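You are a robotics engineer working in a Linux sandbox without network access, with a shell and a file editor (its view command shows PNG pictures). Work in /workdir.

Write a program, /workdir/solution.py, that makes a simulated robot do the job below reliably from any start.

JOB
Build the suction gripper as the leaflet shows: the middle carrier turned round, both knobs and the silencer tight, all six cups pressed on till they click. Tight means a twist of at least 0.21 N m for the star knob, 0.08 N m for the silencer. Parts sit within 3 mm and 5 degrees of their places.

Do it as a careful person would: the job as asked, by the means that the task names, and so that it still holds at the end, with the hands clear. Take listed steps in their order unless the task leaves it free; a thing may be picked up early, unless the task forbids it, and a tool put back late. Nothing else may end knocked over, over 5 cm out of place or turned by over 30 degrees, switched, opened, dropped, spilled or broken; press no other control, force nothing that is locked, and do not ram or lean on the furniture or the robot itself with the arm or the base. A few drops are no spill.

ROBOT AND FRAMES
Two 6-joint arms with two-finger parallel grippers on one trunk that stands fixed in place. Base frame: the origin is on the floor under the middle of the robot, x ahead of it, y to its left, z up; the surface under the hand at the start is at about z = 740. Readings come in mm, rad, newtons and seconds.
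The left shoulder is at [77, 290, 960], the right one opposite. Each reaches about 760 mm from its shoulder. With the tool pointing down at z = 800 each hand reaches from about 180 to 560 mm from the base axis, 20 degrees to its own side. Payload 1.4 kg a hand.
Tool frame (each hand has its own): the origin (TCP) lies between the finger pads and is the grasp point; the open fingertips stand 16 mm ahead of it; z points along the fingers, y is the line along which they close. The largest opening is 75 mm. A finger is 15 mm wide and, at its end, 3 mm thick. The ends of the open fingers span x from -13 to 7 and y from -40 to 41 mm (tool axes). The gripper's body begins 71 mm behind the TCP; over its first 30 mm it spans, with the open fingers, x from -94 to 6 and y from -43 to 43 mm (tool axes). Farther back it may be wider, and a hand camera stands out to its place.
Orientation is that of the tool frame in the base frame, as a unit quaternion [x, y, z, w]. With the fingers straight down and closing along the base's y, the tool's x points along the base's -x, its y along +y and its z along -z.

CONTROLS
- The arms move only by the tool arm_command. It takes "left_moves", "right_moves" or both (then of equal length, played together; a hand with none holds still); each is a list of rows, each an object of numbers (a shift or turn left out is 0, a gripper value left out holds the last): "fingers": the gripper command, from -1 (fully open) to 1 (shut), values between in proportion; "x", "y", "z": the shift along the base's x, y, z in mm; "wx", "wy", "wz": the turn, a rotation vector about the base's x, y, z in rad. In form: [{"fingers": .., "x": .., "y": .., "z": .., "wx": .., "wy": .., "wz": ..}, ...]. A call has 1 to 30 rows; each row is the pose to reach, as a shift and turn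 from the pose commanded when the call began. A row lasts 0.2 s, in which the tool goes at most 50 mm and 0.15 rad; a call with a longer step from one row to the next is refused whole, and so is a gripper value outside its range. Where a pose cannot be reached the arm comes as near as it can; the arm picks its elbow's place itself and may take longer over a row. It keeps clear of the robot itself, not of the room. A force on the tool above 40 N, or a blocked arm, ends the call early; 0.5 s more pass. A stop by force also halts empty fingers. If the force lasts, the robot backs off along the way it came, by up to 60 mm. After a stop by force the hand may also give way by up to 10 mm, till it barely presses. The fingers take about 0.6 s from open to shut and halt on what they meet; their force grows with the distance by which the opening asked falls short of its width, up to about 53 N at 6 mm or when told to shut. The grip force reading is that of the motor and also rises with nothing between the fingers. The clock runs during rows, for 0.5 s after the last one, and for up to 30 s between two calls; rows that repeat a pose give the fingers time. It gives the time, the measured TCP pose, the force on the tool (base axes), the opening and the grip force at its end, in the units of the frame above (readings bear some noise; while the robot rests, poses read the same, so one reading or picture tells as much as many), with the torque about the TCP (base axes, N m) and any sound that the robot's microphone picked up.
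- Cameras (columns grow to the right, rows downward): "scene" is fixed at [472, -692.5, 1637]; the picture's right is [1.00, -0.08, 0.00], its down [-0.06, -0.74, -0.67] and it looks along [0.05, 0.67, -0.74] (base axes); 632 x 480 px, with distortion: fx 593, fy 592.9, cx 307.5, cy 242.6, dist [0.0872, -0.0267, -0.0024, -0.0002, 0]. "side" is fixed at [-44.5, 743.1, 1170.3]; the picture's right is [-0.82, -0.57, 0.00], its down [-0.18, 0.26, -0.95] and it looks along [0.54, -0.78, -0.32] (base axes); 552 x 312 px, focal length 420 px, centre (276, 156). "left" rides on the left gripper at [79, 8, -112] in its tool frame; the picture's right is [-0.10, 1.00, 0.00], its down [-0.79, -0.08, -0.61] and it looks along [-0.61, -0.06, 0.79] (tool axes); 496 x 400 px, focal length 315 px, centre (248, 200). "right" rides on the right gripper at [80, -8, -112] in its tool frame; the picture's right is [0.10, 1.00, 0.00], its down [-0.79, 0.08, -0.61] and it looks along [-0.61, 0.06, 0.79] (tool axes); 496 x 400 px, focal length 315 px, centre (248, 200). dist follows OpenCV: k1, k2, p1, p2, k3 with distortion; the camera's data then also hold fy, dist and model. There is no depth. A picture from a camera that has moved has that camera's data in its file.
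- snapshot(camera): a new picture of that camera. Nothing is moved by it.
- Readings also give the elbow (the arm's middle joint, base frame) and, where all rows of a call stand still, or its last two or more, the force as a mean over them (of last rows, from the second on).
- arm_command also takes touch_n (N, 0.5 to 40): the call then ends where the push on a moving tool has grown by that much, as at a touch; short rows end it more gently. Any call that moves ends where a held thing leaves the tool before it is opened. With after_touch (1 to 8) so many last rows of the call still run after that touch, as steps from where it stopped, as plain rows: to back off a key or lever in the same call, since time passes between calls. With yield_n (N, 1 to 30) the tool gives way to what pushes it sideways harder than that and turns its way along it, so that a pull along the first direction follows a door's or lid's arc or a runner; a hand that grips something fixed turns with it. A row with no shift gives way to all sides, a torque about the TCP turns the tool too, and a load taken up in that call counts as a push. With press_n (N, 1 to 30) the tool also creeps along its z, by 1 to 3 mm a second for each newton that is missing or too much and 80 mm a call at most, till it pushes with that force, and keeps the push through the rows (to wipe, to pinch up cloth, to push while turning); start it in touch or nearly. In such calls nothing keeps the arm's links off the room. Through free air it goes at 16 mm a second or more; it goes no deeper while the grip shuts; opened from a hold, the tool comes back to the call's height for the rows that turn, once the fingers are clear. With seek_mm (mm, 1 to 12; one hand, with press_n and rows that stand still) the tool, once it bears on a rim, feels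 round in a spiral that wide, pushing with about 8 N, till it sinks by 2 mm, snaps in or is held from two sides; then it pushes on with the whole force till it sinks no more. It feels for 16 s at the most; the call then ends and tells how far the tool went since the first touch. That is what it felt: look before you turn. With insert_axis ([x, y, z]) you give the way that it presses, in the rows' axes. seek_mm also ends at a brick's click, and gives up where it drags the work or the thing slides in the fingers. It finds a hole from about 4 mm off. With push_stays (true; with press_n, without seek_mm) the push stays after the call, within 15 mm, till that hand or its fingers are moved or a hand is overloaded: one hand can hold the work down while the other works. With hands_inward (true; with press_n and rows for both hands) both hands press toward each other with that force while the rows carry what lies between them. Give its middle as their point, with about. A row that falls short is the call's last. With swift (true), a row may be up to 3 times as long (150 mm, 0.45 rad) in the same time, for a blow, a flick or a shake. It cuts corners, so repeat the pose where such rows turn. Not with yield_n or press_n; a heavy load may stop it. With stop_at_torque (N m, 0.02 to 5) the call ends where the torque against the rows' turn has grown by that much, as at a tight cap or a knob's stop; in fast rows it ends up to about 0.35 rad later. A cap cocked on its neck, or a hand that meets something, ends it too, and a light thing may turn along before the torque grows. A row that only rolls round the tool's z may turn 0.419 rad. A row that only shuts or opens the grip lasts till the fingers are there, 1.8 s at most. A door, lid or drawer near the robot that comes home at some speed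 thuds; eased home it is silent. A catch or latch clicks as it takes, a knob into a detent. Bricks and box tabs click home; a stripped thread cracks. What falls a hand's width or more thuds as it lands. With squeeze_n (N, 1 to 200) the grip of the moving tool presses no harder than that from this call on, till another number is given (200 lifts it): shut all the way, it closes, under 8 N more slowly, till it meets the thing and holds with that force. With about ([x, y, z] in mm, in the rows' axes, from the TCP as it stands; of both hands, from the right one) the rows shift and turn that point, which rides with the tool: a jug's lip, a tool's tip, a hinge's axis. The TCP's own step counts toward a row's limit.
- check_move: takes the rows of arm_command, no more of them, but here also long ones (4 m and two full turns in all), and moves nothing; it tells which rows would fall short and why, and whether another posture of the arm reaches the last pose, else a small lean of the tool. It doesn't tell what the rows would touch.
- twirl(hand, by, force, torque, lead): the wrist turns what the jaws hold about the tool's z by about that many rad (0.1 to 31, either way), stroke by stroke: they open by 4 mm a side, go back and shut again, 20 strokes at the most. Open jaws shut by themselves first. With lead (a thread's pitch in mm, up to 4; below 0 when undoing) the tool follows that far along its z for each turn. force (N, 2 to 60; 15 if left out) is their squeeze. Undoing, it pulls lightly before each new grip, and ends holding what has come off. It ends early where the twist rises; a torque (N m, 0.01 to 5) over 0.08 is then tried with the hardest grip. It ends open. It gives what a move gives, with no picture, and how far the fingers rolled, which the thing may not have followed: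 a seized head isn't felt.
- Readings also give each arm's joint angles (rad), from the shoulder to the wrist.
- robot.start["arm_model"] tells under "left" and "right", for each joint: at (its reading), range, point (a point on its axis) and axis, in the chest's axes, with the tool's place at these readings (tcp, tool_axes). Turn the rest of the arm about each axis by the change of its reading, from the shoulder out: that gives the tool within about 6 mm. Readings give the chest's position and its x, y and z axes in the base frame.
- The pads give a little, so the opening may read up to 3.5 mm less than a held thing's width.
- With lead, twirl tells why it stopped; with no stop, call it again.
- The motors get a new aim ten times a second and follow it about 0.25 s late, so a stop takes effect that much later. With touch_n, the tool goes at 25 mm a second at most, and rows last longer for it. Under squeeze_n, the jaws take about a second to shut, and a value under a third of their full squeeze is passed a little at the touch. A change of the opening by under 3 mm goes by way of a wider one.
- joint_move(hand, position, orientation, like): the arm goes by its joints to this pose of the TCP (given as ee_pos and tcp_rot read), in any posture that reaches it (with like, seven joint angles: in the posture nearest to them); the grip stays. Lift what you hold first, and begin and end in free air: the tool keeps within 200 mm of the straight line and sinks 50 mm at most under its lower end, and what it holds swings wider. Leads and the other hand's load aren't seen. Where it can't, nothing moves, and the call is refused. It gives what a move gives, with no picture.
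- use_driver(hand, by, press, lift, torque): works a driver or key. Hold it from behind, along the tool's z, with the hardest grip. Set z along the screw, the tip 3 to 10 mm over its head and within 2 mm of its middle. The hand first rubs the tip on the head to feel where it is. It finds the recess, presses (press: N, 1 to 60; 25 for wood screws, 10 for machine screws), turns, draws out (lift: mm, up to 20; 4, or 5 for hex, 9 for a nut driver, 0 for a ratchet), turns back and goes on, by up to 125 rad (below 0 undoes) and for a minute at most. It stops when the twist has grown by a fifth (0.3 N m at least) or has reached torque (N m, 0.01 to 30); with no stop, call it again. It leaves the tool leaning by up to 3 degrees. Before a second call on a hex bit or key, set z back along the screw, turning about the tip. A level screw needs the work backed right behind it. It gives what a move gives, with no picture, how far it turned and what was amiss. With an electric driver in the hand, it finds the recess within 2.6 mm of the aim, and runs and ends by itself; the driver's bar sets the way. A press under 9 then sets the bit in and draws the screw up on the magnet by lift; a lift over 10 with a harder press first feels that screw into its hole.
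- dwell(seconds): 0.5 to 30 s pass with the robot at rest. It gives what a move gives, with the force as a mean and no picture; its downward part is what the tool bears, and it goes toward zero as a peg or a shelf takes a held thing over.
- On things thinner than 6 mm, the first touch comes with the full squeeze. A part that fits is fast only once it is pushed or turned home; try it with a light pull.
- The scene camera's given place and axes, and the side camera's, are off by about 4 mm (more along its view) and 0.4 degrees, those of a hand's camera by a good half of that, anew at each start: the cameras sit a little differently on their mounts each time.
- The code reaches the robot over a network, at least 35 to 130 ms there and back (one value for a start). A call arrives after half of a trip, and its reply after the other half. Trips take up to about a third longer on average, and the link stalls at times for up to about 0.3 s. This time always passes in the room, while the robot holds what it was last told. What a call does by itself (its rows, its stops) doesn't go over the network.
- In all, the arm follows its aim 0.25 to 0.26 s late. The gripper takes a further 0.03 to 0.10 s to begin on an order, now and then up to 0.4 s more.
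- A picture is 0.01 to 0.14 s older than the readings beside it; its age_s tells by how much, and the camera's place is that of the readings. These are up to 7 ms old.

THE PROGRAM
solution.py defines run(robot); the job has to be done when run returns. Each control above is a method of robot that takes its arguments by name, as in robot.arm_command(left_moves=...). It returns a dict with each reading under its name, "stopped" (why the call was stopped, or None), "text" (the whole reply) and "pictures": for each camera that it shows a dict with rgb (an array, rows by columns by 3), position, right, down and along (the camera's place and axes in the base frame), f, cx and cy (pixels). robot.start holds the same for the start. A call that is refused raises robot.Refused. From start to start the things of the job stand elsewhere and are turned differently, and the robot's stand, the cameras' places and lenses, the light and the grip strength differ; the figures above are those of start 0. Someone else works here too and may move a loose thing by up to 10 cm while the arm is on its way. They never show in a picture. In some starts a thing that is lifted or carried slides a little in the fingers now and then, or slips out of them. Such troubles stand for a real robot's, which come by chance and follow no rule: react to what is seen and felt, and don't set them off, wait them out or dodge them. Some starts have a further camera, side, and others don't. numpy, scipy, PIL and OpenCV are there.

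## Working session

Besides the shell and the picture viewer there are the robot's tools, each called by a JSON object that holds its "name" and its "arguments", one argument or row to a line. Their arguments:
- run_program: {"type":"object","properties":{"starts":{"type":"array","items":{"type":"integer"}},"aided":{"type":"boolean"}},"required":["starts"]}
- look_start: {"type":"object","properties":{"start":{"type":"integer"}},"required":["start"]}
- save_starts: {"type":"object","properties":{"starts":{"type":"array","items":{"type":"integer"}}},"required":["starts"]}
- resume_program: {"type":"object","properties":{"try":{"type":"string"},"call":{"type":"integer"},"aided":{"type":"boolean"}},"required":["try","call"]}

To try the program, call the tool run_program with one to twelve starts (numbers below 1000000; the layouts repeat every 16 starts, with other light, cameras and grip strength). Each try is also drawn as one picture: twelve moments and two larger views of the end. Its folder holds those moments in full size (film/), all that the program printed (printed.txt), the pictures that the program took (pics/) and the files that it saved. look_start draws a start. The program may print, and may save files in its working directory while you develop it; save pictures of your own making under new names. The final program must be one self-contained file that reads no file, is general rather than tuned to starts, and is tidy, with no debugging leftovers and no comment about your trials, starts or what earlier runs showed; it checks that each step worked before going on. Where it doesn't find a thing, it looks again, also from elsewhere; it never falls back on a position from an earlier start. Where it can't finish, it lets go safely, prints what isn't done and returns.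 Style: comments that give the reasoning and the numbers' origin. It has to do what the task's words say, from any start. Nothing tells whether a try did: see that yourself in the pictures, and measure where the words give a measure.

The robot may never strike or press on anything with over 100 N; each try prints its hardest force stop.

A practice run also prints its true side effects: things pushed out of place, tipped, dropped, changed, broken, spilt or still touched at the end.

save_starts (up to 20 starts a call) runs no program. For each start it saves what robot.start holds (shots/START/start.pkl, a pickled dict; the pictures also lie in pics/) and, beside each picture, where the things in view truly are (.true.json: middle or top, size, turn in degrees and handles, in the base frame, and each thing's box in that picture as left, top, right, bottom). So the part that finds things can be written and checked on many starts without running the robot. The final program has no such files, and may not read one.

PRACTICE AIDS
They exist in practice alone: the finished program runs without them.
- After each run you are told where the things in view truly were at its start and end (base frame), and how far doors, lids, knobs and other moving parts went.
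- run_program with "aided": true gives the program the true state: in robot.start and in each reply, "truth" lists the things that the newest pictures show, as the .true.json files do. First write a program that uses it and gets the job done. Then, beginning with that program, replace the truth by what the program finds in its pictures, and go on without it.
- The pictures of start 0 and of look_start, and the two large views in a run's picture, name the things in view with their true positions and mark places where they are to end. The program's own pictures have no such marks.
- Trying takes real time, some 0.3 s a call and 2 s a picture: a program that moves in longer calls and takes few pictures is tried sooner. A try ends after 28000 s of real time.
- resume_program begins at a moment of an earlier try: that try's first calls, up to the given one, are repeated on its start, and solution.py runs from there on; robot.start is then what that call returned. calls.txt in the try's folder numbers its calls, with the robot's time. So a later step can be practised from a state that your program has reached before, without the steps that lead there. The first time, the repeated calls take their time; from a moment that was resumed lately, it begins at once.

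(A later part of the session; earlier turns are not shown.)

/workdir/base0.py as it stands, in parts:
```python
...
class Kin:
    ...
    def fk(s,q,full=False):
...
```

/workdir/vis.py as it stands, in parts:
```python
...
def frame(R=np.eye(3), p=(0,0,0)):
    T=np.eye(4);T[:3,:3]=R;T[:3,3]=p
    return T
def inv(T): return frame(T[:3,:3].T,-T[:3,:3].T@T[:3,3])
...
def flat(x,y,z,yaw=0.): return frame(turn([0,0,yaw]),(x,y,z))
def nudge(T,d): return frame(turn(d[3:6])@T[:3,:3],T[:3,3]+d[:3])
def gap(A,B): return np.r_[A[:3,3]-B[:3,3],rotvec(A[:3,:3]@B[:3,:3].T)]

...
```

View /workdir/start0/pics/000_scene.png

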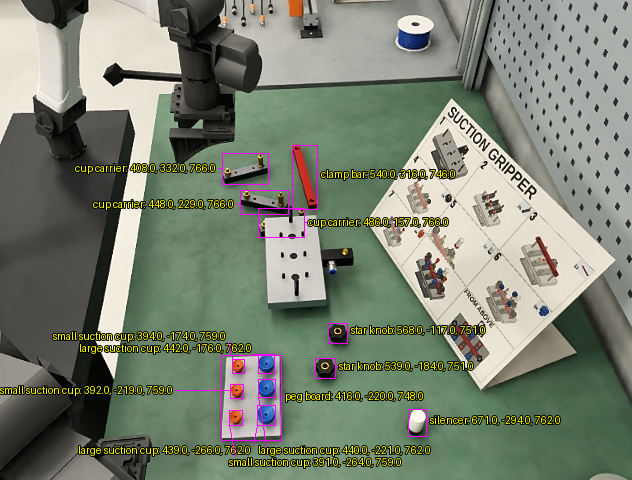

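```bash
cd /workdir; cat t8.py; cat mont.py zoom.py; ls v | head -80; ls runs runs/004_start0 | head -40; python3 -c "
import pickle
d=pickle.load(open('kdata.pkl','rb'));print(len(d));print(d[0])
s=pickle.load(open('shots/0/start.pkl','rb'));print({k:v for k,v in s.items() if k!='pictures'})"
```

```text
from geo import *
from base0 import Kin
import pickle
np.set_printoptions(precision=2,suppress=True,linewidth=200)
out=pickle.load(open('bfit.pkl','rb'));B=base(G);GR=gripper(75);data=[]
for st in (0,1,2):
  start=pickle.load(open(f'shots/{st}/start.pkl','rb'))
  LOG=pickle.load(open(f'runs/004_start{st}/log.pkl','rb'))
  for h in ('left','right'):
    K=Kin(start,h);moves=[l for l in LOG if l['kind']=='move' and l['hand']==h]
    for o in out:
        if o['st']!=st or o['h']!=h: continue
        v=View(o['l']['pic'],o['tool']@o['M']);T,H,g,n=v.fit(B,o['T'],prior(30,10),[(GR,o['tool'],1.)])
        q,e=K.ik(o['tool'][:3,3],o['tool'][:3,:3],o['l']['qc'])
        i=[m['o']['clock'] for m in moves].index(o['l']['o']['clock'])
        data.append(dict(st=st,h=h,q=q,qc=o['l']['qc'],qp=moves[i-1]['qm'],C=inv(T)@v.T,H=H,T=T,g=g,n=n,M=o['M'],T0=o['T0'],tool=o['tool']))
pickle.dump(data,open('kdata.pkl','wb'))
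import sys,cv2,numpy as np
def mont(files,out,cols=3,scale=1.0,rot=False):
    ims=[]
    for f in files:
        im=cv2.imread(f) if isinstance(f,str) else f
        if rot: im=im[::-1,::-1].copy()
        if scale!=1: im=cv2.resize(im,None,fx=scale,fy=scale,interpolation=cv2.INTER_CUBIC if scale>1 else cv2.INTER_AREA)
        if isinstance(f,str): cv2.putText(im,f.split('/')[-1],(3,14),0,0.5,(0,255,255),1)
        ims.append(im)
    h=max(i.shape[0] for i in ims);w=max(i.shape[1] for i in ims)
    rows=(len(ims)+cols-1)//cols
    M=np.zeros((rows*h,cols*w,3),np.uint8)
    for k,i in enumerate(ims):
        M[k//cols*h:k//cols*h+i.shape[0],k%cols*w:k%cols*w+i.shape[1]]=i
    cv2.imwrite(out,M)
if __name__=='__main__':
    mont(sys.argv[4:],sys.argv[1],int(sys.argv[2]),float(sys.argv[3]))
import sys,cv2,numpy as np
def zoom(f,x0,y0,x1,y1,s=None,grid=20,gam=1.0):
    im=cv2.imread(f) if isinstance(f,str) else f
    s=s or int(min(950/(x1-x0),950/(y1-y0)))
    c=cv2.resize(im[y0:y1,x0:x1],None,fx=s,fy=s,interpolation=cv2.INTER_CUBIC)
    c=(255*(c/255.)**gam).astype(np.uint8)
    if grid:
      for x in range((x0//grid+1)*grid,x1,grid):
        X=int((x-x0+.5)*s);cv2.line(c,(X,0),(X,8),(0,255,255));cv2.putText(c,str(x),(X-12,20),0,.4,(0,255,255))
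      for y in range((y0//grid+1)*grid,y1,grid):
        Y=int((y-y0+.5)*s);cv2.line(c,(0,Y),(8,Y),(0,255,255));cv2.putText(c,str(y),(10,Y+4),0,.4,(0,255,255))
    return c
a.png
b.png
c.png
m0.png
m1.png
m2.png
m3.png
s0.png
s1.png
s10.png
s11.png
s12.png
s13.png
s14.png
s15.png
s2.png
s3.png
s4.png
s5.png
s6.png
s7.png
s8.png
s9.png
runs:
002_start0
003_start0
004_start0
004_start1
004_start2

runs/004_start0:
calls.txt
film
film.png
log.pkl
pics
printed.txt
solution.py
252
{'st': 0, 'h': 'left', 'q': array([ 0.52358427,  1.05496156,  0.53843758,  1.28328593,  1.56153526,
       -0.13321322]), 'qc': array([ 0.5246522 ,  1.07202365,  0.55376626,  1.41000817,  1.55548956,
       -0.14253233]), 'qp': array([-0.01420661,  0.25506133,  1.67665411,  1.20596402,  1.56666283,
       -0.01623382]), 'C': array([[ 6.87861515e-01,  5.42074995e-01,  4.82702015e-01,
        -7.95168593e+01],
       [ 7.25303536e-01, -5.38939245e-01, -4.28344805e-01,
         1.01132910e+02],
       [ 2.79520518e-02,  6.44747385e-01, -7.63884476e-01,
         1.70868777e+02],
       [ 0.00000000e+00,  0.00000000e+00,  0.00000000e+00,
         1.00000000e+00]]), 'H': array([[ 1.57734956e+03,  2.96416144e+02,  6.78486816e+02,
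         8.74801197e+03, -6.01170766e+03, -1.39999723e+04],
       [ 2.96416144e+02,  1.25543031e+03, -2.40902720e+02,
        -6.20155021e+03,  5.47135266e+03,  5.83579039e+03],
       [ 6.78486816e+02, -2.40902720e+02,  6.24330843e+02,
         6.00134111e+03, -1.36895623e+04, -1.42193646e+04],
       [ 8.74801197e+03, -6.20155021e+03,  6.00134111e+03,
         1.91829271e+06, -4.54858027e+05, -2.35252551e+06],
       [-6.01170766e+03,  5.47135266e+03, -1.36895623e+04,
        -4.54858027e+05,  1.29255671e+06,  1.07206219e+06],
       [-1.39999723e+04,  5.83579039e+03, -1.42193646e+04,
        -2.35252551e+06,  1.07206219e+06,  6.68768542e+06]]), 'T': array([[ 9.85058145e-01,  8.74178942e-03, -1.72000093e-01,
         5.32633717e+02],
       [ 1.41838878e-02,  9.91200182e-01,  1.31609333e-01,
        -5.65620721e+00],
       [ 1.71637025e-01, -1.32082475e-01,  9.76265820e-01,
         8.50742960e+02],
       [ 0.00000000e+00,  0.00000000e+00,  0.00000000e+00,
         1.00000000e+00]]), 'g': np.float64(0.8538461538461538), 'n': 777, 'M': array([[-9.58741484e-02, -7.87551892e-01, -6.08744745e-01,
         8.24797830e+01],
       [ 9.95392544e-01, -7.50236792e-02, -5.97087240e-02,
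         7.45730619e+00],
       [ 1.35344811e-03, -6.11664503e-01,  7.91116113e-01,
        -1.14649657e+02],
       [ 0.00000000e+00,  0.00000000e+00,  0.00000000e+00,
         1.00000000e+00]]), 'T0': array([[ 9.99994686e-01,  9.27146502e-04, -3.12559887e-03,
         5.03140691e+02],
       [-9.70804569e-04,  9.99901588e-01, -1.39954462e-02,
         2.90225187e+01],
       [ 3.11231544e-03,  1.39984062e-02,  9.99897174e-01,
         8.04930612e+02],
       [ 0.00000000e+00,  0.00000000e+00,  0.00000000e+00,
         1.00000000e+00]]), 'tool': array([[-7.61749998e-01,  6.08587500e-01,  2.22167043e-01,
         5.09561551e+02],
       [ 5.93100746e-01,  7.93061278e-01, -1.38871580e-01,
         4.51923188e+01],
       [-2.60707586e-01,  2.59820131e-02, -9.65068127e-01,
         9.01215004e+02],
       [ 0.00000000e+00,  0.00000000e+00,  0.00000000e+00,
         1.00000000e+00]])}
{'stopped': None, 'text': 'clock: 0.0\nleft_ee_pos: [313.8, 115.4, 1002.9]\nleft_tcp_rot: [0.003, 1.0, -0.013, 0.01]\nleft_ft_force: [-0.1, -0.1, -0.4]\nleft_ft_torque: [0.0, 0.02, 0.01]\nleft_gripper_width: 75.2\nleft_finger_force: 0.1\nleft_joint angles: [0.55, 0.281, 0.0, 1.41, 1.422, 1.559, 0.545]\nleft_elbow: [136.9, 252.1, 1215.6]\nright_ee_pos: [247.0, -481.5, 998.5]\nright_tcp_rot: [0.005, 1.0, -0.009, -0.003]\nright_ft_force: [0.7, 0.4, -0.1]\nright_ft_torque: [0.01, -0.03, 0.01]\nright_gripper_width: 75.1\nright_finger_force: 0.1\nright_joint angles: [-0.658, 0.079, 0.0, 1.67, 1.386, 1.588, -0.648]\nright_elbow: [93.3, -325.9, 1222.7]\nchest position: [-0.2, -0.1, 959.9]\nchest axes: [[1.0, -0.0004, 0.0], [0.0004, 1.0, 0.0], [0.0, 0.0, 1.0]]', 'clock': 0.0, 'left_ee_pos': [313.8, 115.4, 1002.9], 'left_tcp_rot': [0.003, 1.0, -0.013, 0.01], 'left_ft_force': [-0.1, -0.1, -0.4], 'left_ft_torque':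 [0.0, 0.02, 0.01], 'left_gripper_width': 75.2, 'left_finger_force': 0.1, 'left_joint angles': [0.55, 0.281, 0.0, 1.41, 1.422, 1.559, 0.545], 'left_elbow': [136.9, 252.1, 1215.6], 'right_ee_pos': [247.0, -481.5, 998.5], 'right_tcp_rot': [0.005, 1.0, -0.009, -0.003], 'right_ft_force': [0.7, 0.4, -0.1], 'right_ft_torque': [0.01, -0.03, 0.01], 'right_gripper_width': 75.1, 'right_finger_force': 0.1, 'right_joint angles': [-0.658, 0.079, 0.0, 1.67, 1.386, 1.588, -0.648], 'right_elbow': [93.3, -325.9, 1222.7], 'chest position': [-0.2, -0.1, 959.9], 'chest axes': [[1.0, -0.0004, 0.0], [0.0004, 1.0, 0.0], [0.0, 0.0, 1.0]], 'arm_model': {'left': {'at': [0.54908, 0.2803, 0.0, 1.41023, 1.42209, 1.55858, 0.54437], 'range': [[-2.58309, 3.01942], [-1.53589, 2.05949], [0.0, 0.0], [0.03491, 3.05433], [-1.53589, 1.53589], [0.03491, 3.10669], [-2.05949, 2.05949]], 'point': [[60.0, 300.0, -40.9], [77.0, 289.5, 0.0], [77.0, 289.5, 0.0], [139.3, 251.4, 253.7], [352.9, 120.7, 284.0], [388.5, 99.0, 211.2], [355.4, 118.7, 174.8]], 'axis': [[0.0, 0.0, -1.0], [0.5219, 0.853, 0.0], [0.0, 0.0, 0.0], [0.5219, 0.853, 0.0], [0.5219, 0.853, 0.0], [0.8527, -0.5217, 0.029], [-0.0184, 0.0255, 0.9995]], 'slides': [False, False, False, False, False, False, False], 'tcp': [313.9, 115.6, 43.0], 'tool_axes': [[-0.9998, 0.0046, -0.0185], [0.0051, 0.9997, -0.0254], [0.0184, -0.0255, -0.9995]]}, 'right': {'at': [-0.65712, 0.07854, 0.0, 1.67098, 1.38509, 1.58755, -0.64804], 'range': [[-2.58309, 3.01942], [-1.53589, 2.05949], [0.0, 0.0], [0.03491, 3.05433], [-1.53589, 1.53589], [0.03491, 3.10669], [-2.05949, 2.05949]], 'point': [[60.0, -300.0, -40.9], [75.8, -312.2, 0.0], [75.8, -312.2, 0.0], [92.2, -324.8, 263.2], [291.6, -478.6, 278.7], [323.2, -503.1, 205.0], [291.8, -479.6, 169.4]], 'axis': [[0.0, 0.0, 1.0], [0.6109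, 0.7917, 0.0], [0.0, 0.0, 0.0], [0.6109, 0.7917, 0.0], [0.6109, 0.7917, 0.0], [-0.7917, 0.6109, -0.007], [-0.0047, -0.0175, -0.9998]], 'slides': [False, False, False, False, False, False, False], 'tcp': [247.2, -481.5, 38.6], 'tool_axes': [[-0.9999, 0.0092, 0.0045], [0.0092, 0.9998, -0.0176], [-0.0047, -0.0175, -0.9998]]}}}
```

```bash
cd /workdir; cat > k1.py <<'E'
from geo import *
from base0 import Kin
import pickle
from scipy.optimize import least_squares
np.set_printoptions(precision=2,suppress=True,linewidth=200)
D=pickle.load(open('kdata.pkl','rb'))
Ks={(st,h):Kin(pickle.load(open(f'shots/{st}/start.pkl','rb')),h) for st in range(3) for h in('left','right')}
D=[d for d in D if d['g']>.55 and d['n']>200]
print(len(D))
def grav(K,q):
    p,R,J,P=K.fk(q,True);A=J[3:].T
    # point masses: upper arm, forearm, wrist, gripper
    ms=[(1.4,(P[1]+P[2])/2,2),(1.0,(P[2]+P[3])/2,3),(.45,P[4],4),(.4,P[5],5),(.8,p+R@[-30,0,-100],6)]
    t=np.zeros(6)
    for m,c,n in ms:
        for j in range(n): t[j]+=A[j]@np.cross(c-P[j],[0,0,-9.81*m])/1000
    return t
for d in D:
    K=Ks[d['st'],d['h']];d['tau']=grav(K,d['q'])
    p,R=K.fk(d['q']);d['fkerr']=gap(frame(R,p),d['tool'])
print(np.abs([d['fkerr'] for d in D]).max(0)*[1,1,1,1e3,1e3,1e3])
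print('tau',np.min([d['tau'] for d in D],0),np.max([d['tau'] for d in D],0))
keys=list(Ks)
def model(x,d,mode):
    i=keys.index((d['st'],d['h']));K=Ks[d['st'],d['h']]
    B=x[:12].reshape(3,4)[d['st']];off=x[12:48].reshape(6,6)[i]/1000;mt=x[48:84].reshape(6,6)[i]*[1,1,1,1e-3,1e-3,1e-3]
    q=d['q']+off
    if mode>=1: q=q+x[84:90]*d['tau']/1000
    if mode>=2: q=q+x[90:96]*np.tanh(d['tau']/.05)/1000
    if mode>=3: q=q-x[96:102]*np.sign(d['q']-d['qp'])/1000
    p,R=K.fk(q);cam=frame(R,p)@nudge(np.eye(4),mt)@d['M']
    return flat(B[0],B[1],B[2],B[3]/1000),cam
def errs(x,mode):
    out=[]
    for d in D:
        B,cam=model(x,d,mode);seen=B@d['C']@inv(d['M']);out.append(gap(seen,cam@inv(d['M'])))
    return np.array(out)
x0=np.zeros(102);x0[:12]=[503,25,803,0]*3
for mode in range(4):
    def res(x):
        e=errs(x,mode)*[1,1,1,200,200,200]
        return np.r_[e.ravel(),x[12:48]/40,(x[48:84].reshape(6,6)/[.7,.7,.7,5,5,5]).ravel(),x[84:]/30]
    r=least_squares(res,x0,loss='soft_l1',max_nfev=8);x=x0=r.x
    e=errs(x,mode)*[1,1,1,1e3,1e3,1e3]
    print('mode',mode,'mad',1.48*np.median(np.abs(e),0),'rms',e.std(0));print(x[:12].reshape(3,4));print(np.c_[x[12:48].reshape(6,6),x[48:84].reshape(6,6)]);print(x[84:].reshape(3,6))
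pickle.dump((D,x,e),open('k1.pkl','wb'))
E
time python3 k1.py
```

```text
252
[0.02 0.02 0.02 0.08 0.06 0.05]
tau [ 0.    9.11  5.43  0.24 -0.26 -0.05] [ 0.   13.45  6.16  1.05  0.21  0.05]
mode 0 mad [ 1.79  3.19  1.17 18.43 46.    4.86] rms [ 3.8   3.91  3.84 28.66 40.28 16.95]
[[501.59  23.28 804.45   4.14]
 [500.92  38.38 803.96  -4.86]
 [500.78  26.71 802.77   7.56]]
[[ -7.1    7.83   5.9    6.43   4.29  -3.19  -0.59   3.61   1.99  -0.09   6.04   2.87]
 [ -0.36  -6.54  -3.32  -3.87  -1.22   1.64   1.1    0.28  -2.1   -1.41  -5.03   1.59]
 [  0.12  -6.78  -4.34  -4.8   -1.56   4.99   1.63  -2.76  -1.29   1.17  -5.02  -4.7 ]
 [-12.25   7.5    5.98   6.24   4.82   0.23  -0.3   -1.38   1.57   0.74   5.8    0.35]
 [ -5.01   1.35   1.27   2.3   -4.67   0.24  -0.92   1.09  -0.36   4.69   2.73  -0.35]
 [ -7.76  -1.52   0.2   -0.52   4.93   5.6    0.62   2.44   0.07   2.42  -2.32   5.36]]
[[0. 0. 0. 0. 0. 0.]
 [0. 0. 0. 0. 0. 0.]
 [0. 0. 0. 0. 0. 0.]]
mode 1 mad [ 1.98  1.86  1.15  6.37 28.09  4.58] rms [ 4.15  2.58  3.77 18.18 28.19  5.11]
[[501.98  28.16 803.11   8.91]
 [501.21  29.13 802.91  -9.06]
 [501.34  27.24 801.17  17.82]]
[[-14.06  14.61   9.47  15.77  10.36  -6.57  -4.14   3.4   -1.86  -0.96  17.72   5.95]
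 [  6.3  -12.82  -6.2  -11.17  -5.09   3.63   1.53   0.11   1.61  -3.7  -13.59   3.43]
 [  5.15 -11.63  -5.92 -10.16  -3.73   6.88   2.26  -0.48   0.78   2.86 -10.96  -6.42]
 [-18.16  11.12   6.92  11.81   2.98  -0.22  -1.6   -0.14  -1.01  -3.21  13.43  -0.14]
 [-10.4    3.06   1.16   5.3  -11.65   3.57  -2.36   0.31  -0.92   8.22   7.27  -3.57]
 [ -9.95  -2.97   0.37  -2.61   9.93  16.35   0.17   3.45   0.69   5.92  -5.6   15.71]]
[[ 0.    0.32  0.01  1.88 -0.82  0.17]
 [ 0.    0.    0.    0.    0.    0.  ]
 [ 0.    0.    0.    0.    0.    0.  ]]
mode 2 mad [1.06 0.99 0.68 3.56 4.86 2.66] rms [ 3.45  1.89  3.88  8.63 13.74  2.84]
[[496.66  52.47 805.2   47.  ]
 [500.94  14.43 806.12 -33.38]
 [498.88  34.21 806.64  21.7 ]]
[[-53.74  24.93  -3.27  66.26  19.02 -12.54  -0.13   0.85  -3.83 -12.44  17.66   6.63]
 [ 54.03 -15.19   1.13 -49.15   4.05   8.69  -0.44  -0.46   6.62  -0.91  -3.71   4.82]
 [ 32.86 -13.78  -1.03 -35.45   0.05  10.09  -0.05  -0.24   4.19  -0.01  -2.47  -5.41]
 [-48.03  10.97   3.12  40.88 -12.26  -1.66   0.12   0.47   0.11  -3.58   2.58  -1.18]
 [-25.81  -3.71   1.99  16.09 -27.95  -0.19  -0.22   0.37   0.05   0.2    3.69   0.59]
 [ 13.64  -4.84   3.62 -14.35  29.22  32.41  -0.8    1.92   0.83  -0.9   -1.97  26.25]]
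[[-0.    0.48 -2.94 15.69 -2.    0.25]
 [ 0.   -2.99 -0.16 15.17 -0.59  3.16]
 [ 0.    0.    0.    0.    0.    0.  ]]
mode 3 mad [0.86 0.81 0.7  2.48 4.66 1.97] rms [ 2.76  1.58  3.92  7.27 12.72  2.06]
[[494.85  53.7  811.86  63.53]
 [499.49  12.53 811.2  -40.44]
 [495.61  34.71 810.11  11.6 ]]
[[-53.22  17.7  -46.15 131.78  22.41  -2.87  -0.28  -0.53   6.72  -2.25  -1.53  -3.92]
 [ 54.05  -6.13   6.61 -70.93   0.13  -0.93  -1.12  -0.18  -1.68  -2.44   0.16  -1.35]
 [ 36.68  -7.57  -0.68 -45.36  -0.3   12.86  -0.61   0.06   0.1   -0.2   -1.22   0.52]
 [-48.55   3.3    8.62  44.16 -11.16   3.96  -0.28   0.32   0.38  -3.38   0.26  -0.4 ]
 [-24.86 -15.26  21.37   8.23 -31.5   -9.49  -0.86   0.09   0.32  -0.28   2.22   0.34]
 [ 22.22 -12.85  20.61 -24.76  38.33  64.22  -0.75   0.91   0.03  -2.97  -0.5   12.03]]
[[ -0.     1.6   -5.07  17.72  -9.06   0.19]
 [ -0.   -20.24   5.1   27.38   0.78   0.91]
 [  2.03   0.53   0.22   0.2    1.25   0.97]]
real	4m10.489s
user	4m12.158s
sys	0m0.188s
```

```bash
cd /workdir; cat > k2.py <<'E'
from geo import *
from base0 import Kin
import pickle
np.set_printoptions(precision=2,suppress=True,linewidth=200)
D,_,_=pickle.load(open('k1.pkl','rb'))
Ks={(st,h):Kin(pickle.load(open(f'shots/{st}/start.pkl','rb')),h) for st in range(3) for h in('left','right')}
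keys=list(Ks)
def feats(d,mode):
    s=np.sign(d['q']-d['qp']);t=d['tau']
    F=[np.diag(t-[0,11,5.8,.6,0,0]),np.diag(s),np.diag(np.tanh(t/.05)*[0,0,0,0,1,1]),np.diag(d['q']-[0,1,.8,1,1.57,0]),np.diag((d['qc']-d['q'])*100)]
    return np.hstack([F[k]*(k in mode) for k in range(len(F))])
def fit(mode,verbose=True):
    nf=30;N=84+nf;x=np.zeros(N);x[:12]=[503,25,803,0]*3
    sig=np.r_[[100,100,100,100]*3,np.ones(36)*60,[.7,.7,.7,5,5,5]*6,np.ones(nf)*50]
    x0=x.copy()
    for it in range(12):
        A=np.diag(1/sig**2);y=A@(x0-x);E=[]
        for d in D:
            i=keys.index((d['st'],d['h']));K=Ks[d['st'],d['h']];b=x[4*d['st']:][:4];F=feats(d,mode)
            q=d['q']+(x[12+6*i:][:6]+F@x[84:])/1000;p,R,J,_=K.fk(q,True);mt=x[48+6*i:][:6]*[1,1,1,1e-3,1e-3,1e-3]
            T=frame(R,p)@nudge(np.eye(4),mt);B=flat(*b[:3],b[3]/1000);S=B@d['C']@inv(d['M']);e=gap(S,T)
            JJ=np.zeros((6,N));JJ[:,12+6*i:18+6*i]=J/1000;JJ[:,84:]=J@F/1000
            JJ[:3,48+6*i:51+6*i]=R;JJ[3:,51+6*i:54+6*i]=R/1000
            JJ[:3,4*d['st']:4*d['st']+3]=-np.eye(3);JJ[:3,4*d['st']+3]=-np.cross([0,0,1],S[:3,3]-b[:3])/1000;JJ[5,4*d['st']+3]=-1e-3
            W=np.array([1,1,1,300,300,300.]);r=e*W;JJ*=W[:,None];w=1/(1+(r@r)/(9 if it>2 else 1e4))
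            A+=w*JJ.T@JJ;y+=w*JJ.T@r;E.append(e)
        x+=np.linalg.solve(A,y)
    e=np.array(E)*[1,1,1,1e3,1e3,1e3]
    print('mode',mode,'mad',1.48*np.median(np.abs(e),0),'rms',e.std(0))
    if verbose: print(x[:12].reshape(3,4));print(np.c_[x[12:48].reshape(6,6),x[48:84].reshape(6,6)]);print(x[84:].reshape(-1,6))
    return x,e
fit([]);fit([0]);fit([0,1],0);fit([0,2],0);x,e=fit([0,1,2]);fit([0,1,2,3,4])
for d,r in zip(D,e):
    if np.abs(r/[1,1,1,3,3,3]).max()>2.5: print(d['st'],d['h'],d['q'],((d['qc']-d['q'])*1000).round(),d['tau'][3:],r,round(d['g'],2),d['n'])
E
time python3 k2.py
```

```text
mode [] mad [0.96 1.23 0.79 2.78 5.04 2.93] rms [ 3.22  1.84  4.02  7.68 12.98  2.88]
[[495.14  55.94 807.71  61.86]
 [500.23  13.12 805.3  -39.16]
 [496.7   35.62 805.11  13.89]]
[[-57.77  18.92 -34.28 128.53  22.76  -5.17  -0.65  -0.13   0.34   0.01  -0.24   0.33]
 [ 58.09  -0.77 -19.75 -36.29   1.06   2.15  -0.91  -0.4   -0.08  -1.23  -0.03   0.9 ]
 [ 34.68  -5.68  -8.99 -26.95  -1.4   11.68  -0.27  -0.03   0.23  -0.53  -0.9   -0.  ]
 [-48.63   9.68  -6.31  64.96 -11.29   3.3    0.08   0.34   0.47  -3.55   0.36  -0.73]
 [-27.97 -12.72   8.76  29.28 -32.26 -10.42  -0.4    0.06   0.36  -1.27   3.2   -0.06]
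 [ 21.3   -7.23   3.21  -1.31  36.06  73.72  -0.72   0.38   0.31  -1.6    0.01  -0.34]]
[[0. 0. 0. 0. 0. 0.]
 [0. 0. 0. 0. 0. 0.]
 [0. 0. 0. 0. 0. 0.]
 [0. 0. 0. 0. 0. 0.]
 [0. 0. 0. 0. 0. 0.]]
mode [0] mad [0.85 1.05 0.7  2.64 4.81 2.85] rms [ 3.12  1.79  3.97  7.6  12.79  2.69]
[[493.19  55.22 814.16  61.98]
 [498.31  12.86 811.32 -38.77]
 [494.44  35.1  811.23  12.86]]
[[-54.35   9.24 -43.63 146.58  22.63  -2.33  -0.63  -0.04   0.37  -0.87   0.1    0.11]
 [ 59.36 -12.17 -26.79 -17.95   1.28   3.06  -0.96  -0.46  -0.02  -1.35  -0.63   1.04]
 [ 37.66 -15.1  -17.89  -9.26  -0.24  14.79  -0.23  -0.01   0.35  -0.49  -0.8   -0.08]
 [-47.07  -1.54 -11.53  81.02 -11.28   4.23   0.03   0.33   0.44  -3.4    0.06  -0.71]
 [-24.4  -23.24   1.17  47.11 -31.26  -8.07  -0.41   0.1    0.41  -0.86   3.09  -0.16]
 [ 23.27 -20.52   0.7   13.68  37.54  76.92  -0.7    0.55   0.31  -2.39   0.25  -0.69]]
[[ 0.    1.19 -8.94 19.2  -4.81 48.1 ]
 [ 0.    0.    0.    0.    0.    0.  ]
 [ 0.    0.    0.    0.    0.    0.  ]
 [ 0.    0.    0.    0.    0.    0.  ]
 [ 0.    0.    0.    0.    0.    0.  ]]
mode [0, 1] mad [0.86 0.87 0.75 2.33 4.98 1.93] rms [ 3.09  1.69  3.99  7.48 12.81  2.04]
mode [0, 2] mad [0.87 1.1  0.7  2.57 4.85 2.84] rms [ 3.12  1.78  3.97  7.58 12.76  2.69]
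mode [0, 1, 2] mad [0.85 0.9  0.75 2.47 4.82 1.96] rms [ 3.09  1.68  3.99  7.46 12.79  2.06]
[[494.53  55.95 811.73  64.05]
 [500.36  12.54 809.29 -39.4 ]
 [496.37  34.82 808.73  11.49]]
[[-57.37  14.32 -43.3  141.74  22.92  -2.15  -0.65  -0.24   0.51  -0.78  -0.74   0.55]
 [ 58.53  -3.88 -30.84 -22.62   0.96   0.61  -0.79  -0.34  -0.16  -1.66  -0.21   0.76]
 [ 35.56  -5.94 -23.88 -12.12  -0.6   12.07  -0.57   0.05   0.17  -0.53  -1.18  -0.19]
 [-49.64   5.71 -15.3   77.38 -11.58   2.31  -0.29   0.38   0.31  -3.37   0.17  -0.83]
 [-26.1  -14.65  -2.31  42.22 -31.79 -11.07  -0.74   0.02   0.29  -0.53   2.83   0.03]
 [ 21.02 -12.46  -2.32   8.69  37.34  75.69  -0.72   0.43   0.06  -1.88  -0.19  -0.44]]
[[  0.     1.02  -6.83  16.15 -20.71   2.09]
 [ -1.99  -0.65  -0.2   -0.33  -1.34  -0.85]
 [  0.     0.     0.     0.     2.4    0.62]
 [  0.     0.     0.     0.     0.     0.  ]
 [  0.     0.     0.     0.     0.     0.  ]]
mode [0, 1, 2, 3, 4] mad [0.73 0.62 0.65 2.2  4.19 1.62] rms [ 3.15  1.7   4.06  7.47 13.16  1.81]
[[493.3   56.06 812.56  65.11]
 [499.61  12.55 809.95 -39.51]
 [496.15  34.95 808.73  11.24]]
[[-54.45   0.62 -32.01 142.71  22.76  -0.63  -1.3   -0.16   0.57  -1.98  -3.94   0.36]
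 [ 62.83 -15.13 -22.65 -21.17   1.29   1.26  -1.23  -0.31  -0.35  -1.34  -2.93   0.71]
 [ 39.99 -16.97 -15.4  -11.3    0.2   13.42  -1.28   0.02  -0.02  -0.4   -3.97  -0.14]
 [-45.85  -5.21  -7.2   78.42 -11.2    2.94  -0.89   0.25   0.28  -2.92  -2.4   -0.53]
 [-23.25 -23.65   5.35  41.95 -31.44 -10.9   -1.41   0.04   0.16  -0.67  -0.04  -0.02]
 [ 24.58 -20.06   2.7   10.25  38.02  76.37  -1.29   0.34   0.02  -2.21  -2.97  -0.25]]
[[  0.     3.2   -9.29   2.17 -55.85  10.32]
 [ -0.84  -0.09  -0.05  -0.09  -0.37   0.04]
 [  0.     0.     0.     0.     2.56  -1.28]
 [ -4.32 -22.3  -11.45 -20.58 -27.7   -0.33]
 [ -4.55  -0.72  -0.66  -0.25  -1.43  -1.49]]
0 left [ 0.52  1.05  0.54  1.28  1.56 -0.13] [  1.  17.  15. 127.  -6.  -9.] [ 0.55 -0.01  0.  ] [-23.33  10.96 -31.35  49.2   91.05  -0.31] 0.85 777
0 left [ 0.69  0.83  0.99  1.02  1.68 -0.94] [  2. -13.  15.  -7.   6. -10.] [ 0.66 -0.15  0.03] [  4.95  -2.38   8.3  -14.11 -21.46  -1.3 ] 0.91 650
0 left [ 0.58  0.94  0.79  1.12  1.52 -0.21] [  3.  19. -22.  16. -10.   9.] [0.61 0.01 0.  ] [ -1.82   1.18   0.52   2.54 -10.34   2.17] 0.82 688
0 left [ 0.61  0.9   0.86  1.04  1.51 -0.16] [  1.  26. -25.  13.   6.   8.] [0.69 0.02 0.  ] [ -0.84   0.8    0.05  -1.27 -12.92   0.66] 0.88 778
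0 left [ 0.51  0.45  1.6   0.7   1.53 -0.08] [ -1. -12.  24. -21.   5.  10.] [ 0.78  0.02 -0.  ] [ 3.28 -1.94  2.35 -6.98 -7.62 -1.78] 0.87 720
0 left [0.44 0.96 0.66 1.3  1.53 1.2 ] [ -5.  26. -50. 122.  -6.  -0.] [ 0.54  0.12 -0.02] [ -9.3    2.39 -10.85  18.26  16.06   0.04] 0.84 625
0 left [ 0.55  0.98  0.65  1.31  1.56 -0.66] [ -7.  29. -30. 118.   8. -12.] [ 0.45 -0.06  0.01] [-10.23   4.45 -12.14  27.93  35.95  -0.03] 0.84 628
0 left [ 0.67  0.44  1.64  0.69  1.58 -1.71] [ -0. -15.  24. -17.  -5. -14.] [ 0.86 -0.11  0.04] [  4.99  -1.58   5.99  -9.96 -13.51   0.92] 0.93 607
0 left [0.49 0.9  0.74 1.34 1.58 1.46] [ -3.  18. -20.  60.  13.  11.] [ 0.45  0.1  -0.02] [ -1.89  -0.9   -0.12   1.62 -18.07  -1.76] 0.79 624
0 left [0.49 1.09 0.48 1.28 1.51 0.48] [ -6.  48. -46.  81. -12.   1.] [ 0.61  0.08 -0.02] [-28.56  11.87 -31.69  52.35 107.6   -0.3 ] 0.9 1001
0 left [0.52 0.61 1.39 0.77 1.47 0.12] [  2. -49.  31. -45. -12. -10.] [ 0.72  0.07 -0.01] [ 6.51 -3.02  2.63  3.64 11.78 -0.22] 0.89 815
0 left [ 0.52  0.99  0.61  1.32  1.55 -0.06] [ -3.  38. -30.  65.   5. -10.] [ 0.49  0.   -0.  ] [-17.5    8.6  -20.29  35.55  69.44   1.32] 0.91 770
0 left [ 0.57  0.83  1.03  1.06  1.55 -0.38] [  3. -39.  28. -29.  -8.  -7.] [ 0.48 -0.03  0.01] [  5.8   -3.12   8.89 -12.1  -39.19   3.42] 0.82 723
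0 left [ 0.65  0.71  1.22  0.81  1.54 -0.54] [ 4.  5. -1.  8.  5. -8.] [ 0.79 -0.03  0.02] [ -0.24   1.15   0.29  -0.68 -10.99   2.24] 0.81 687
0 right [ 0.56  0.71  1.23  0.75  1.38 -0.49] [ -3.   9.   6. -10.  -7.  -9.] [0.89 0.07 0.01] [ -2.01  -0.47  -0.24   0.82 -10.6   -1.11] 0.82 696
0 right [0.67 0.77 1.   1.16 1.69 0.51] [ 8.  4.  5. -2.  7. 10.] [ 0.47 -0.02 -0.  ] [ 1.27 -0.07 -0.69 -2.44  7.76 -0.82] 0.79 667
0 right [0.77 0.65 1.36 0.78 1.8  1.44] [  5. -17.   8.  -9.   8.   6.] [ 0.81 -0.04 -0.04] [ 1.31 -1.35 -0.94 -4.7   9.71 -1.98] 0.77 581
0 right [0.69 0.47 1.66 0.62 1.87 0.59] [  5. -15.   5.  -7.   9.   7.] [ 0.8  -0.13  0.  ] [ 1.13 -1.13  0.88  0.83  8.91  3.91] 0.74 679
0 right [ 0.65  0.94  0.72  1.36  1.56 -1.85] [ -4.   3.  13. -12.  -7.  -8.] [ 0.42 -0.09  0.01] [ 0.97 -0.31  0.22  0.41  9.06 -1.29] 0.9 622
0 right [0.72 0.44 1.7  0.55 1.79 0.41] [  5. -13.   0.  -4.   8.   8.] [ 0.88 -0.09  0.  ] [ 0.88 -1.1   1.06 -1.43  8.51  3.26] 0.71 556
0 right [0.59 1.13 0.46 1.47 1.64 0.75] [ -3. -27.  32. -34.  -6.  13.] [ 0.24  0.03 -0.  ] [ 14.83  11.74  27.71  56.98 -69.86  -0.82] 0.89 853
0 right [ 0.6   0.9   0.83  1.07  1.51 -0.2 ] [ -4.  10.  19. -25.  -8.  -3.] [0.69 0.02 0.  ] [ -1.2    0.37  -1.12   0.38 -11.21  -0.85] 0.89 727
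0 right [0.61 0.44 1.63 0.6  1.59 0.9 ] [  2.  12. -14.  10.  -6.  12.] [ 0.92  0.07 -0.04] [ 1.01 -0.64  0.86  0.36  8.28  4.01] 0.76 623
0 right [0.74 1.06 0.52 1.28 1.76 0.59] [  4. -17.  45. -27.   5.  -6.] [ 0.6  -0.06 -0.  ] [  8.09   8.29  14.95  36.8  -39.86  -3.55] 0.89 647
0 right [ 0.64  0.91  0.85  1.02  1.47 -0.28] [ -3.  15. -10.   5.  -6.  -5.] [0.72 0.03 0.  ] [ -1.81  -0.3   -1.9    1.99 -11.42  -0.82] 0.88 756
0 right [0.63 0.67 1.31 0.76 1.53 1.05] [  5. -21.  28. -24.  -4.  11.] [ 0.82  0.11 -0.04] [ 0.64 -0.73  0.59 -4.    8.24  1.52] 0.79 641
1 left [ 0.59  0.98  0.69  1.25  1.62 -0.18] [ -0.  24. -25.  18. -12.  -9.] [ 0.48 -0.05  0.01] [-0.42  0.04 -0.63 -1.14 -9.03  0.73] 0.9 694
1 left [ 0.58  0.79  0.97  1.29  1.55 -1.78] [ -3.   7.   1.  -2. -10.  -9.] [ 0.37 -0.09  0.01] [ 1.06 -1.02  1.79  3.44 15.04  1.45] 0.87 567
1 left [0.75 0.56 1.45 0.78 1.77 0.49] [  4. -17.   6.  -4.   8.  -5.] [ 0.73 -0.08 -0.  ] [ 1.21  0.51  0.55  2.21  7.55 -1.33] 0.82 686
1 right [ 0.63  0.94  0.79  1.15  1.49 -0.11] [  4.  19. -19.   7.  -2.   4.] [ 0.55  0.04 -0.01] [-0.96 -0.58 -1.06 -0.06 -8.09 -0.04] 0.85 787
1 right [ 0.62  1.    0.57  1.42  1.51 -0.15] [ -4.  30. -56.  45.   9.  -6.] [ 0.34  0.03 -0.  ] [-1.87  0.18 -2.22  0.12 -9.64 -2.15] 0.9 695
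1 right [ 0.72  0.8   1.01  1.07  1.54 -1.73] [-0. -4. -8. 11. -6. -6.] [ 0.67 -0.08  0.03] [ 1.51 -0.83  0.74 -0.01 13.88 -3.68] 0.84 606
1 right [0.77 0.58 1.43 0.79 1.84 0.42] [  2. -19.   6. -11.   7.   7.] [ 0.69 -0.13  0.01] [ 1.24 -1.45 -1.32  0.51  9.65  3.06] 0.76 519
1 right [ 0.63  0.79  1.01  1.06  1.57 -1.71] [-2. 14. -6. 13. -6. -7.] [ 0.68 -0.1   0.03] [ 1.07  0.91  1.51 -3.48  7.62  1.23] 0.72 686
1 right [ 0.65  0.87  0.82  1.17  1.48 -0.34] [  4.   9.   1.   0. -10.   4.] [0.57 0.02 0.  ] [-0.73  0.02 -0.77 -2.89 -8.24 -3.93] 0.89 771
1 right [0.7  0.62 1.37 0.83 1.79 0.58] [  4. -14.   1.  -6.   8.   7.] [ 0.65 -0.08  0.  ] [ 0.91 -1.3  -0.76 -0.5   9.2   1.79] 0.78 681
2 left [ 0.56  0.99  0.58  1.36  1.57 -0.03] [  5.  11.  -3.   6.  -4. -10.] [ 0.43 -0.    0.  ] [-0.34 -0.56 -0.31  0.27 -9.06  2.44] 0.91 759
2 left [ 0.6   0.84  1.    0.95  1.51 -0.18] [ -4. -14.  -7.   3. -10.   7.] [0.71 0.02 0.  ] [-1.15  0.01 -1.29 -1.91 -9.1  -1.47] 0.9 829
2 left [0.52 0.69 1.25 0.95 1.61 1.43] [ -2. -17.   6.  -5.  -7.  11.] [ 0.61  0.08 -0.03] [-1.03 -0.35 -0.67  1.92 -7.83 -0.07] 0.9 789
2 left [ 0.62  0.98  0.63  1.32  1.52 -1.73] [ 5.  2. -3.  1. -8. -4.] [ 0.58 -0.07  0.02] [ 2.44 -1.01 -0.84  5.43 18.13 -1.55] 0.81 745
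2 right [ 0.69  0.83  0.91  1.08  1.65 -0.52] [  3.  17. -11.  12. -12.  -9.] [ 0.66 -0.1   0.02] [-0.87 -0.01 -0.75 -1.32 -8.24 -0.66] 0.9 694
2 right [ 0.6   0.69  1.24  1.02  1.55 -1.56] [ -3. -19.   7.  -8.  -6.  -5.] [ 0.54 -0.09  0.02] [ 0.42  0.78  2.9  -8.58 10.44  0.89] 0.8 614
2 right [ 0.67  0.88  0.88  1.1   1.63 -0.44] [  4.  15.  -9.   9.   8. -10.] [ 0.57 -0.08  0.02] [ -1.17  -0.33  -0.46  -2.03 -10.13  -2.16] 0.89 729
2 right [ 0.59  1.    0.72  1.34  1.57 -1.62] [ -7. -28.  21. -13. -12. -10.] [ 0.34 -0.11  0.01] [ 0.58  0.68  2.42 -7.21 13.08  2.54] 0.78 628
2 right [ 0.69  0.61  1.35  0.86  1.72 -0.6 ] [  5. -15.   1.  -5.   7.  -6.] [ 0.66 -0.15  0.03] [-1.06  0.69 -0.8   0.95 -8.13 -0.35] 0.93 728
2 right [0.72 0.52 1.54 0.68 1.72 0.95] [  3. -18.   9. -12.   8.   6.] [ 0.84 -0.01 -0.03] [ 0.79 -0.31  0.49 -3.08  9.2  -0.38] 0.85 691
real	0m13.374s
user	0m13.420s
sys	0m0.080s
```

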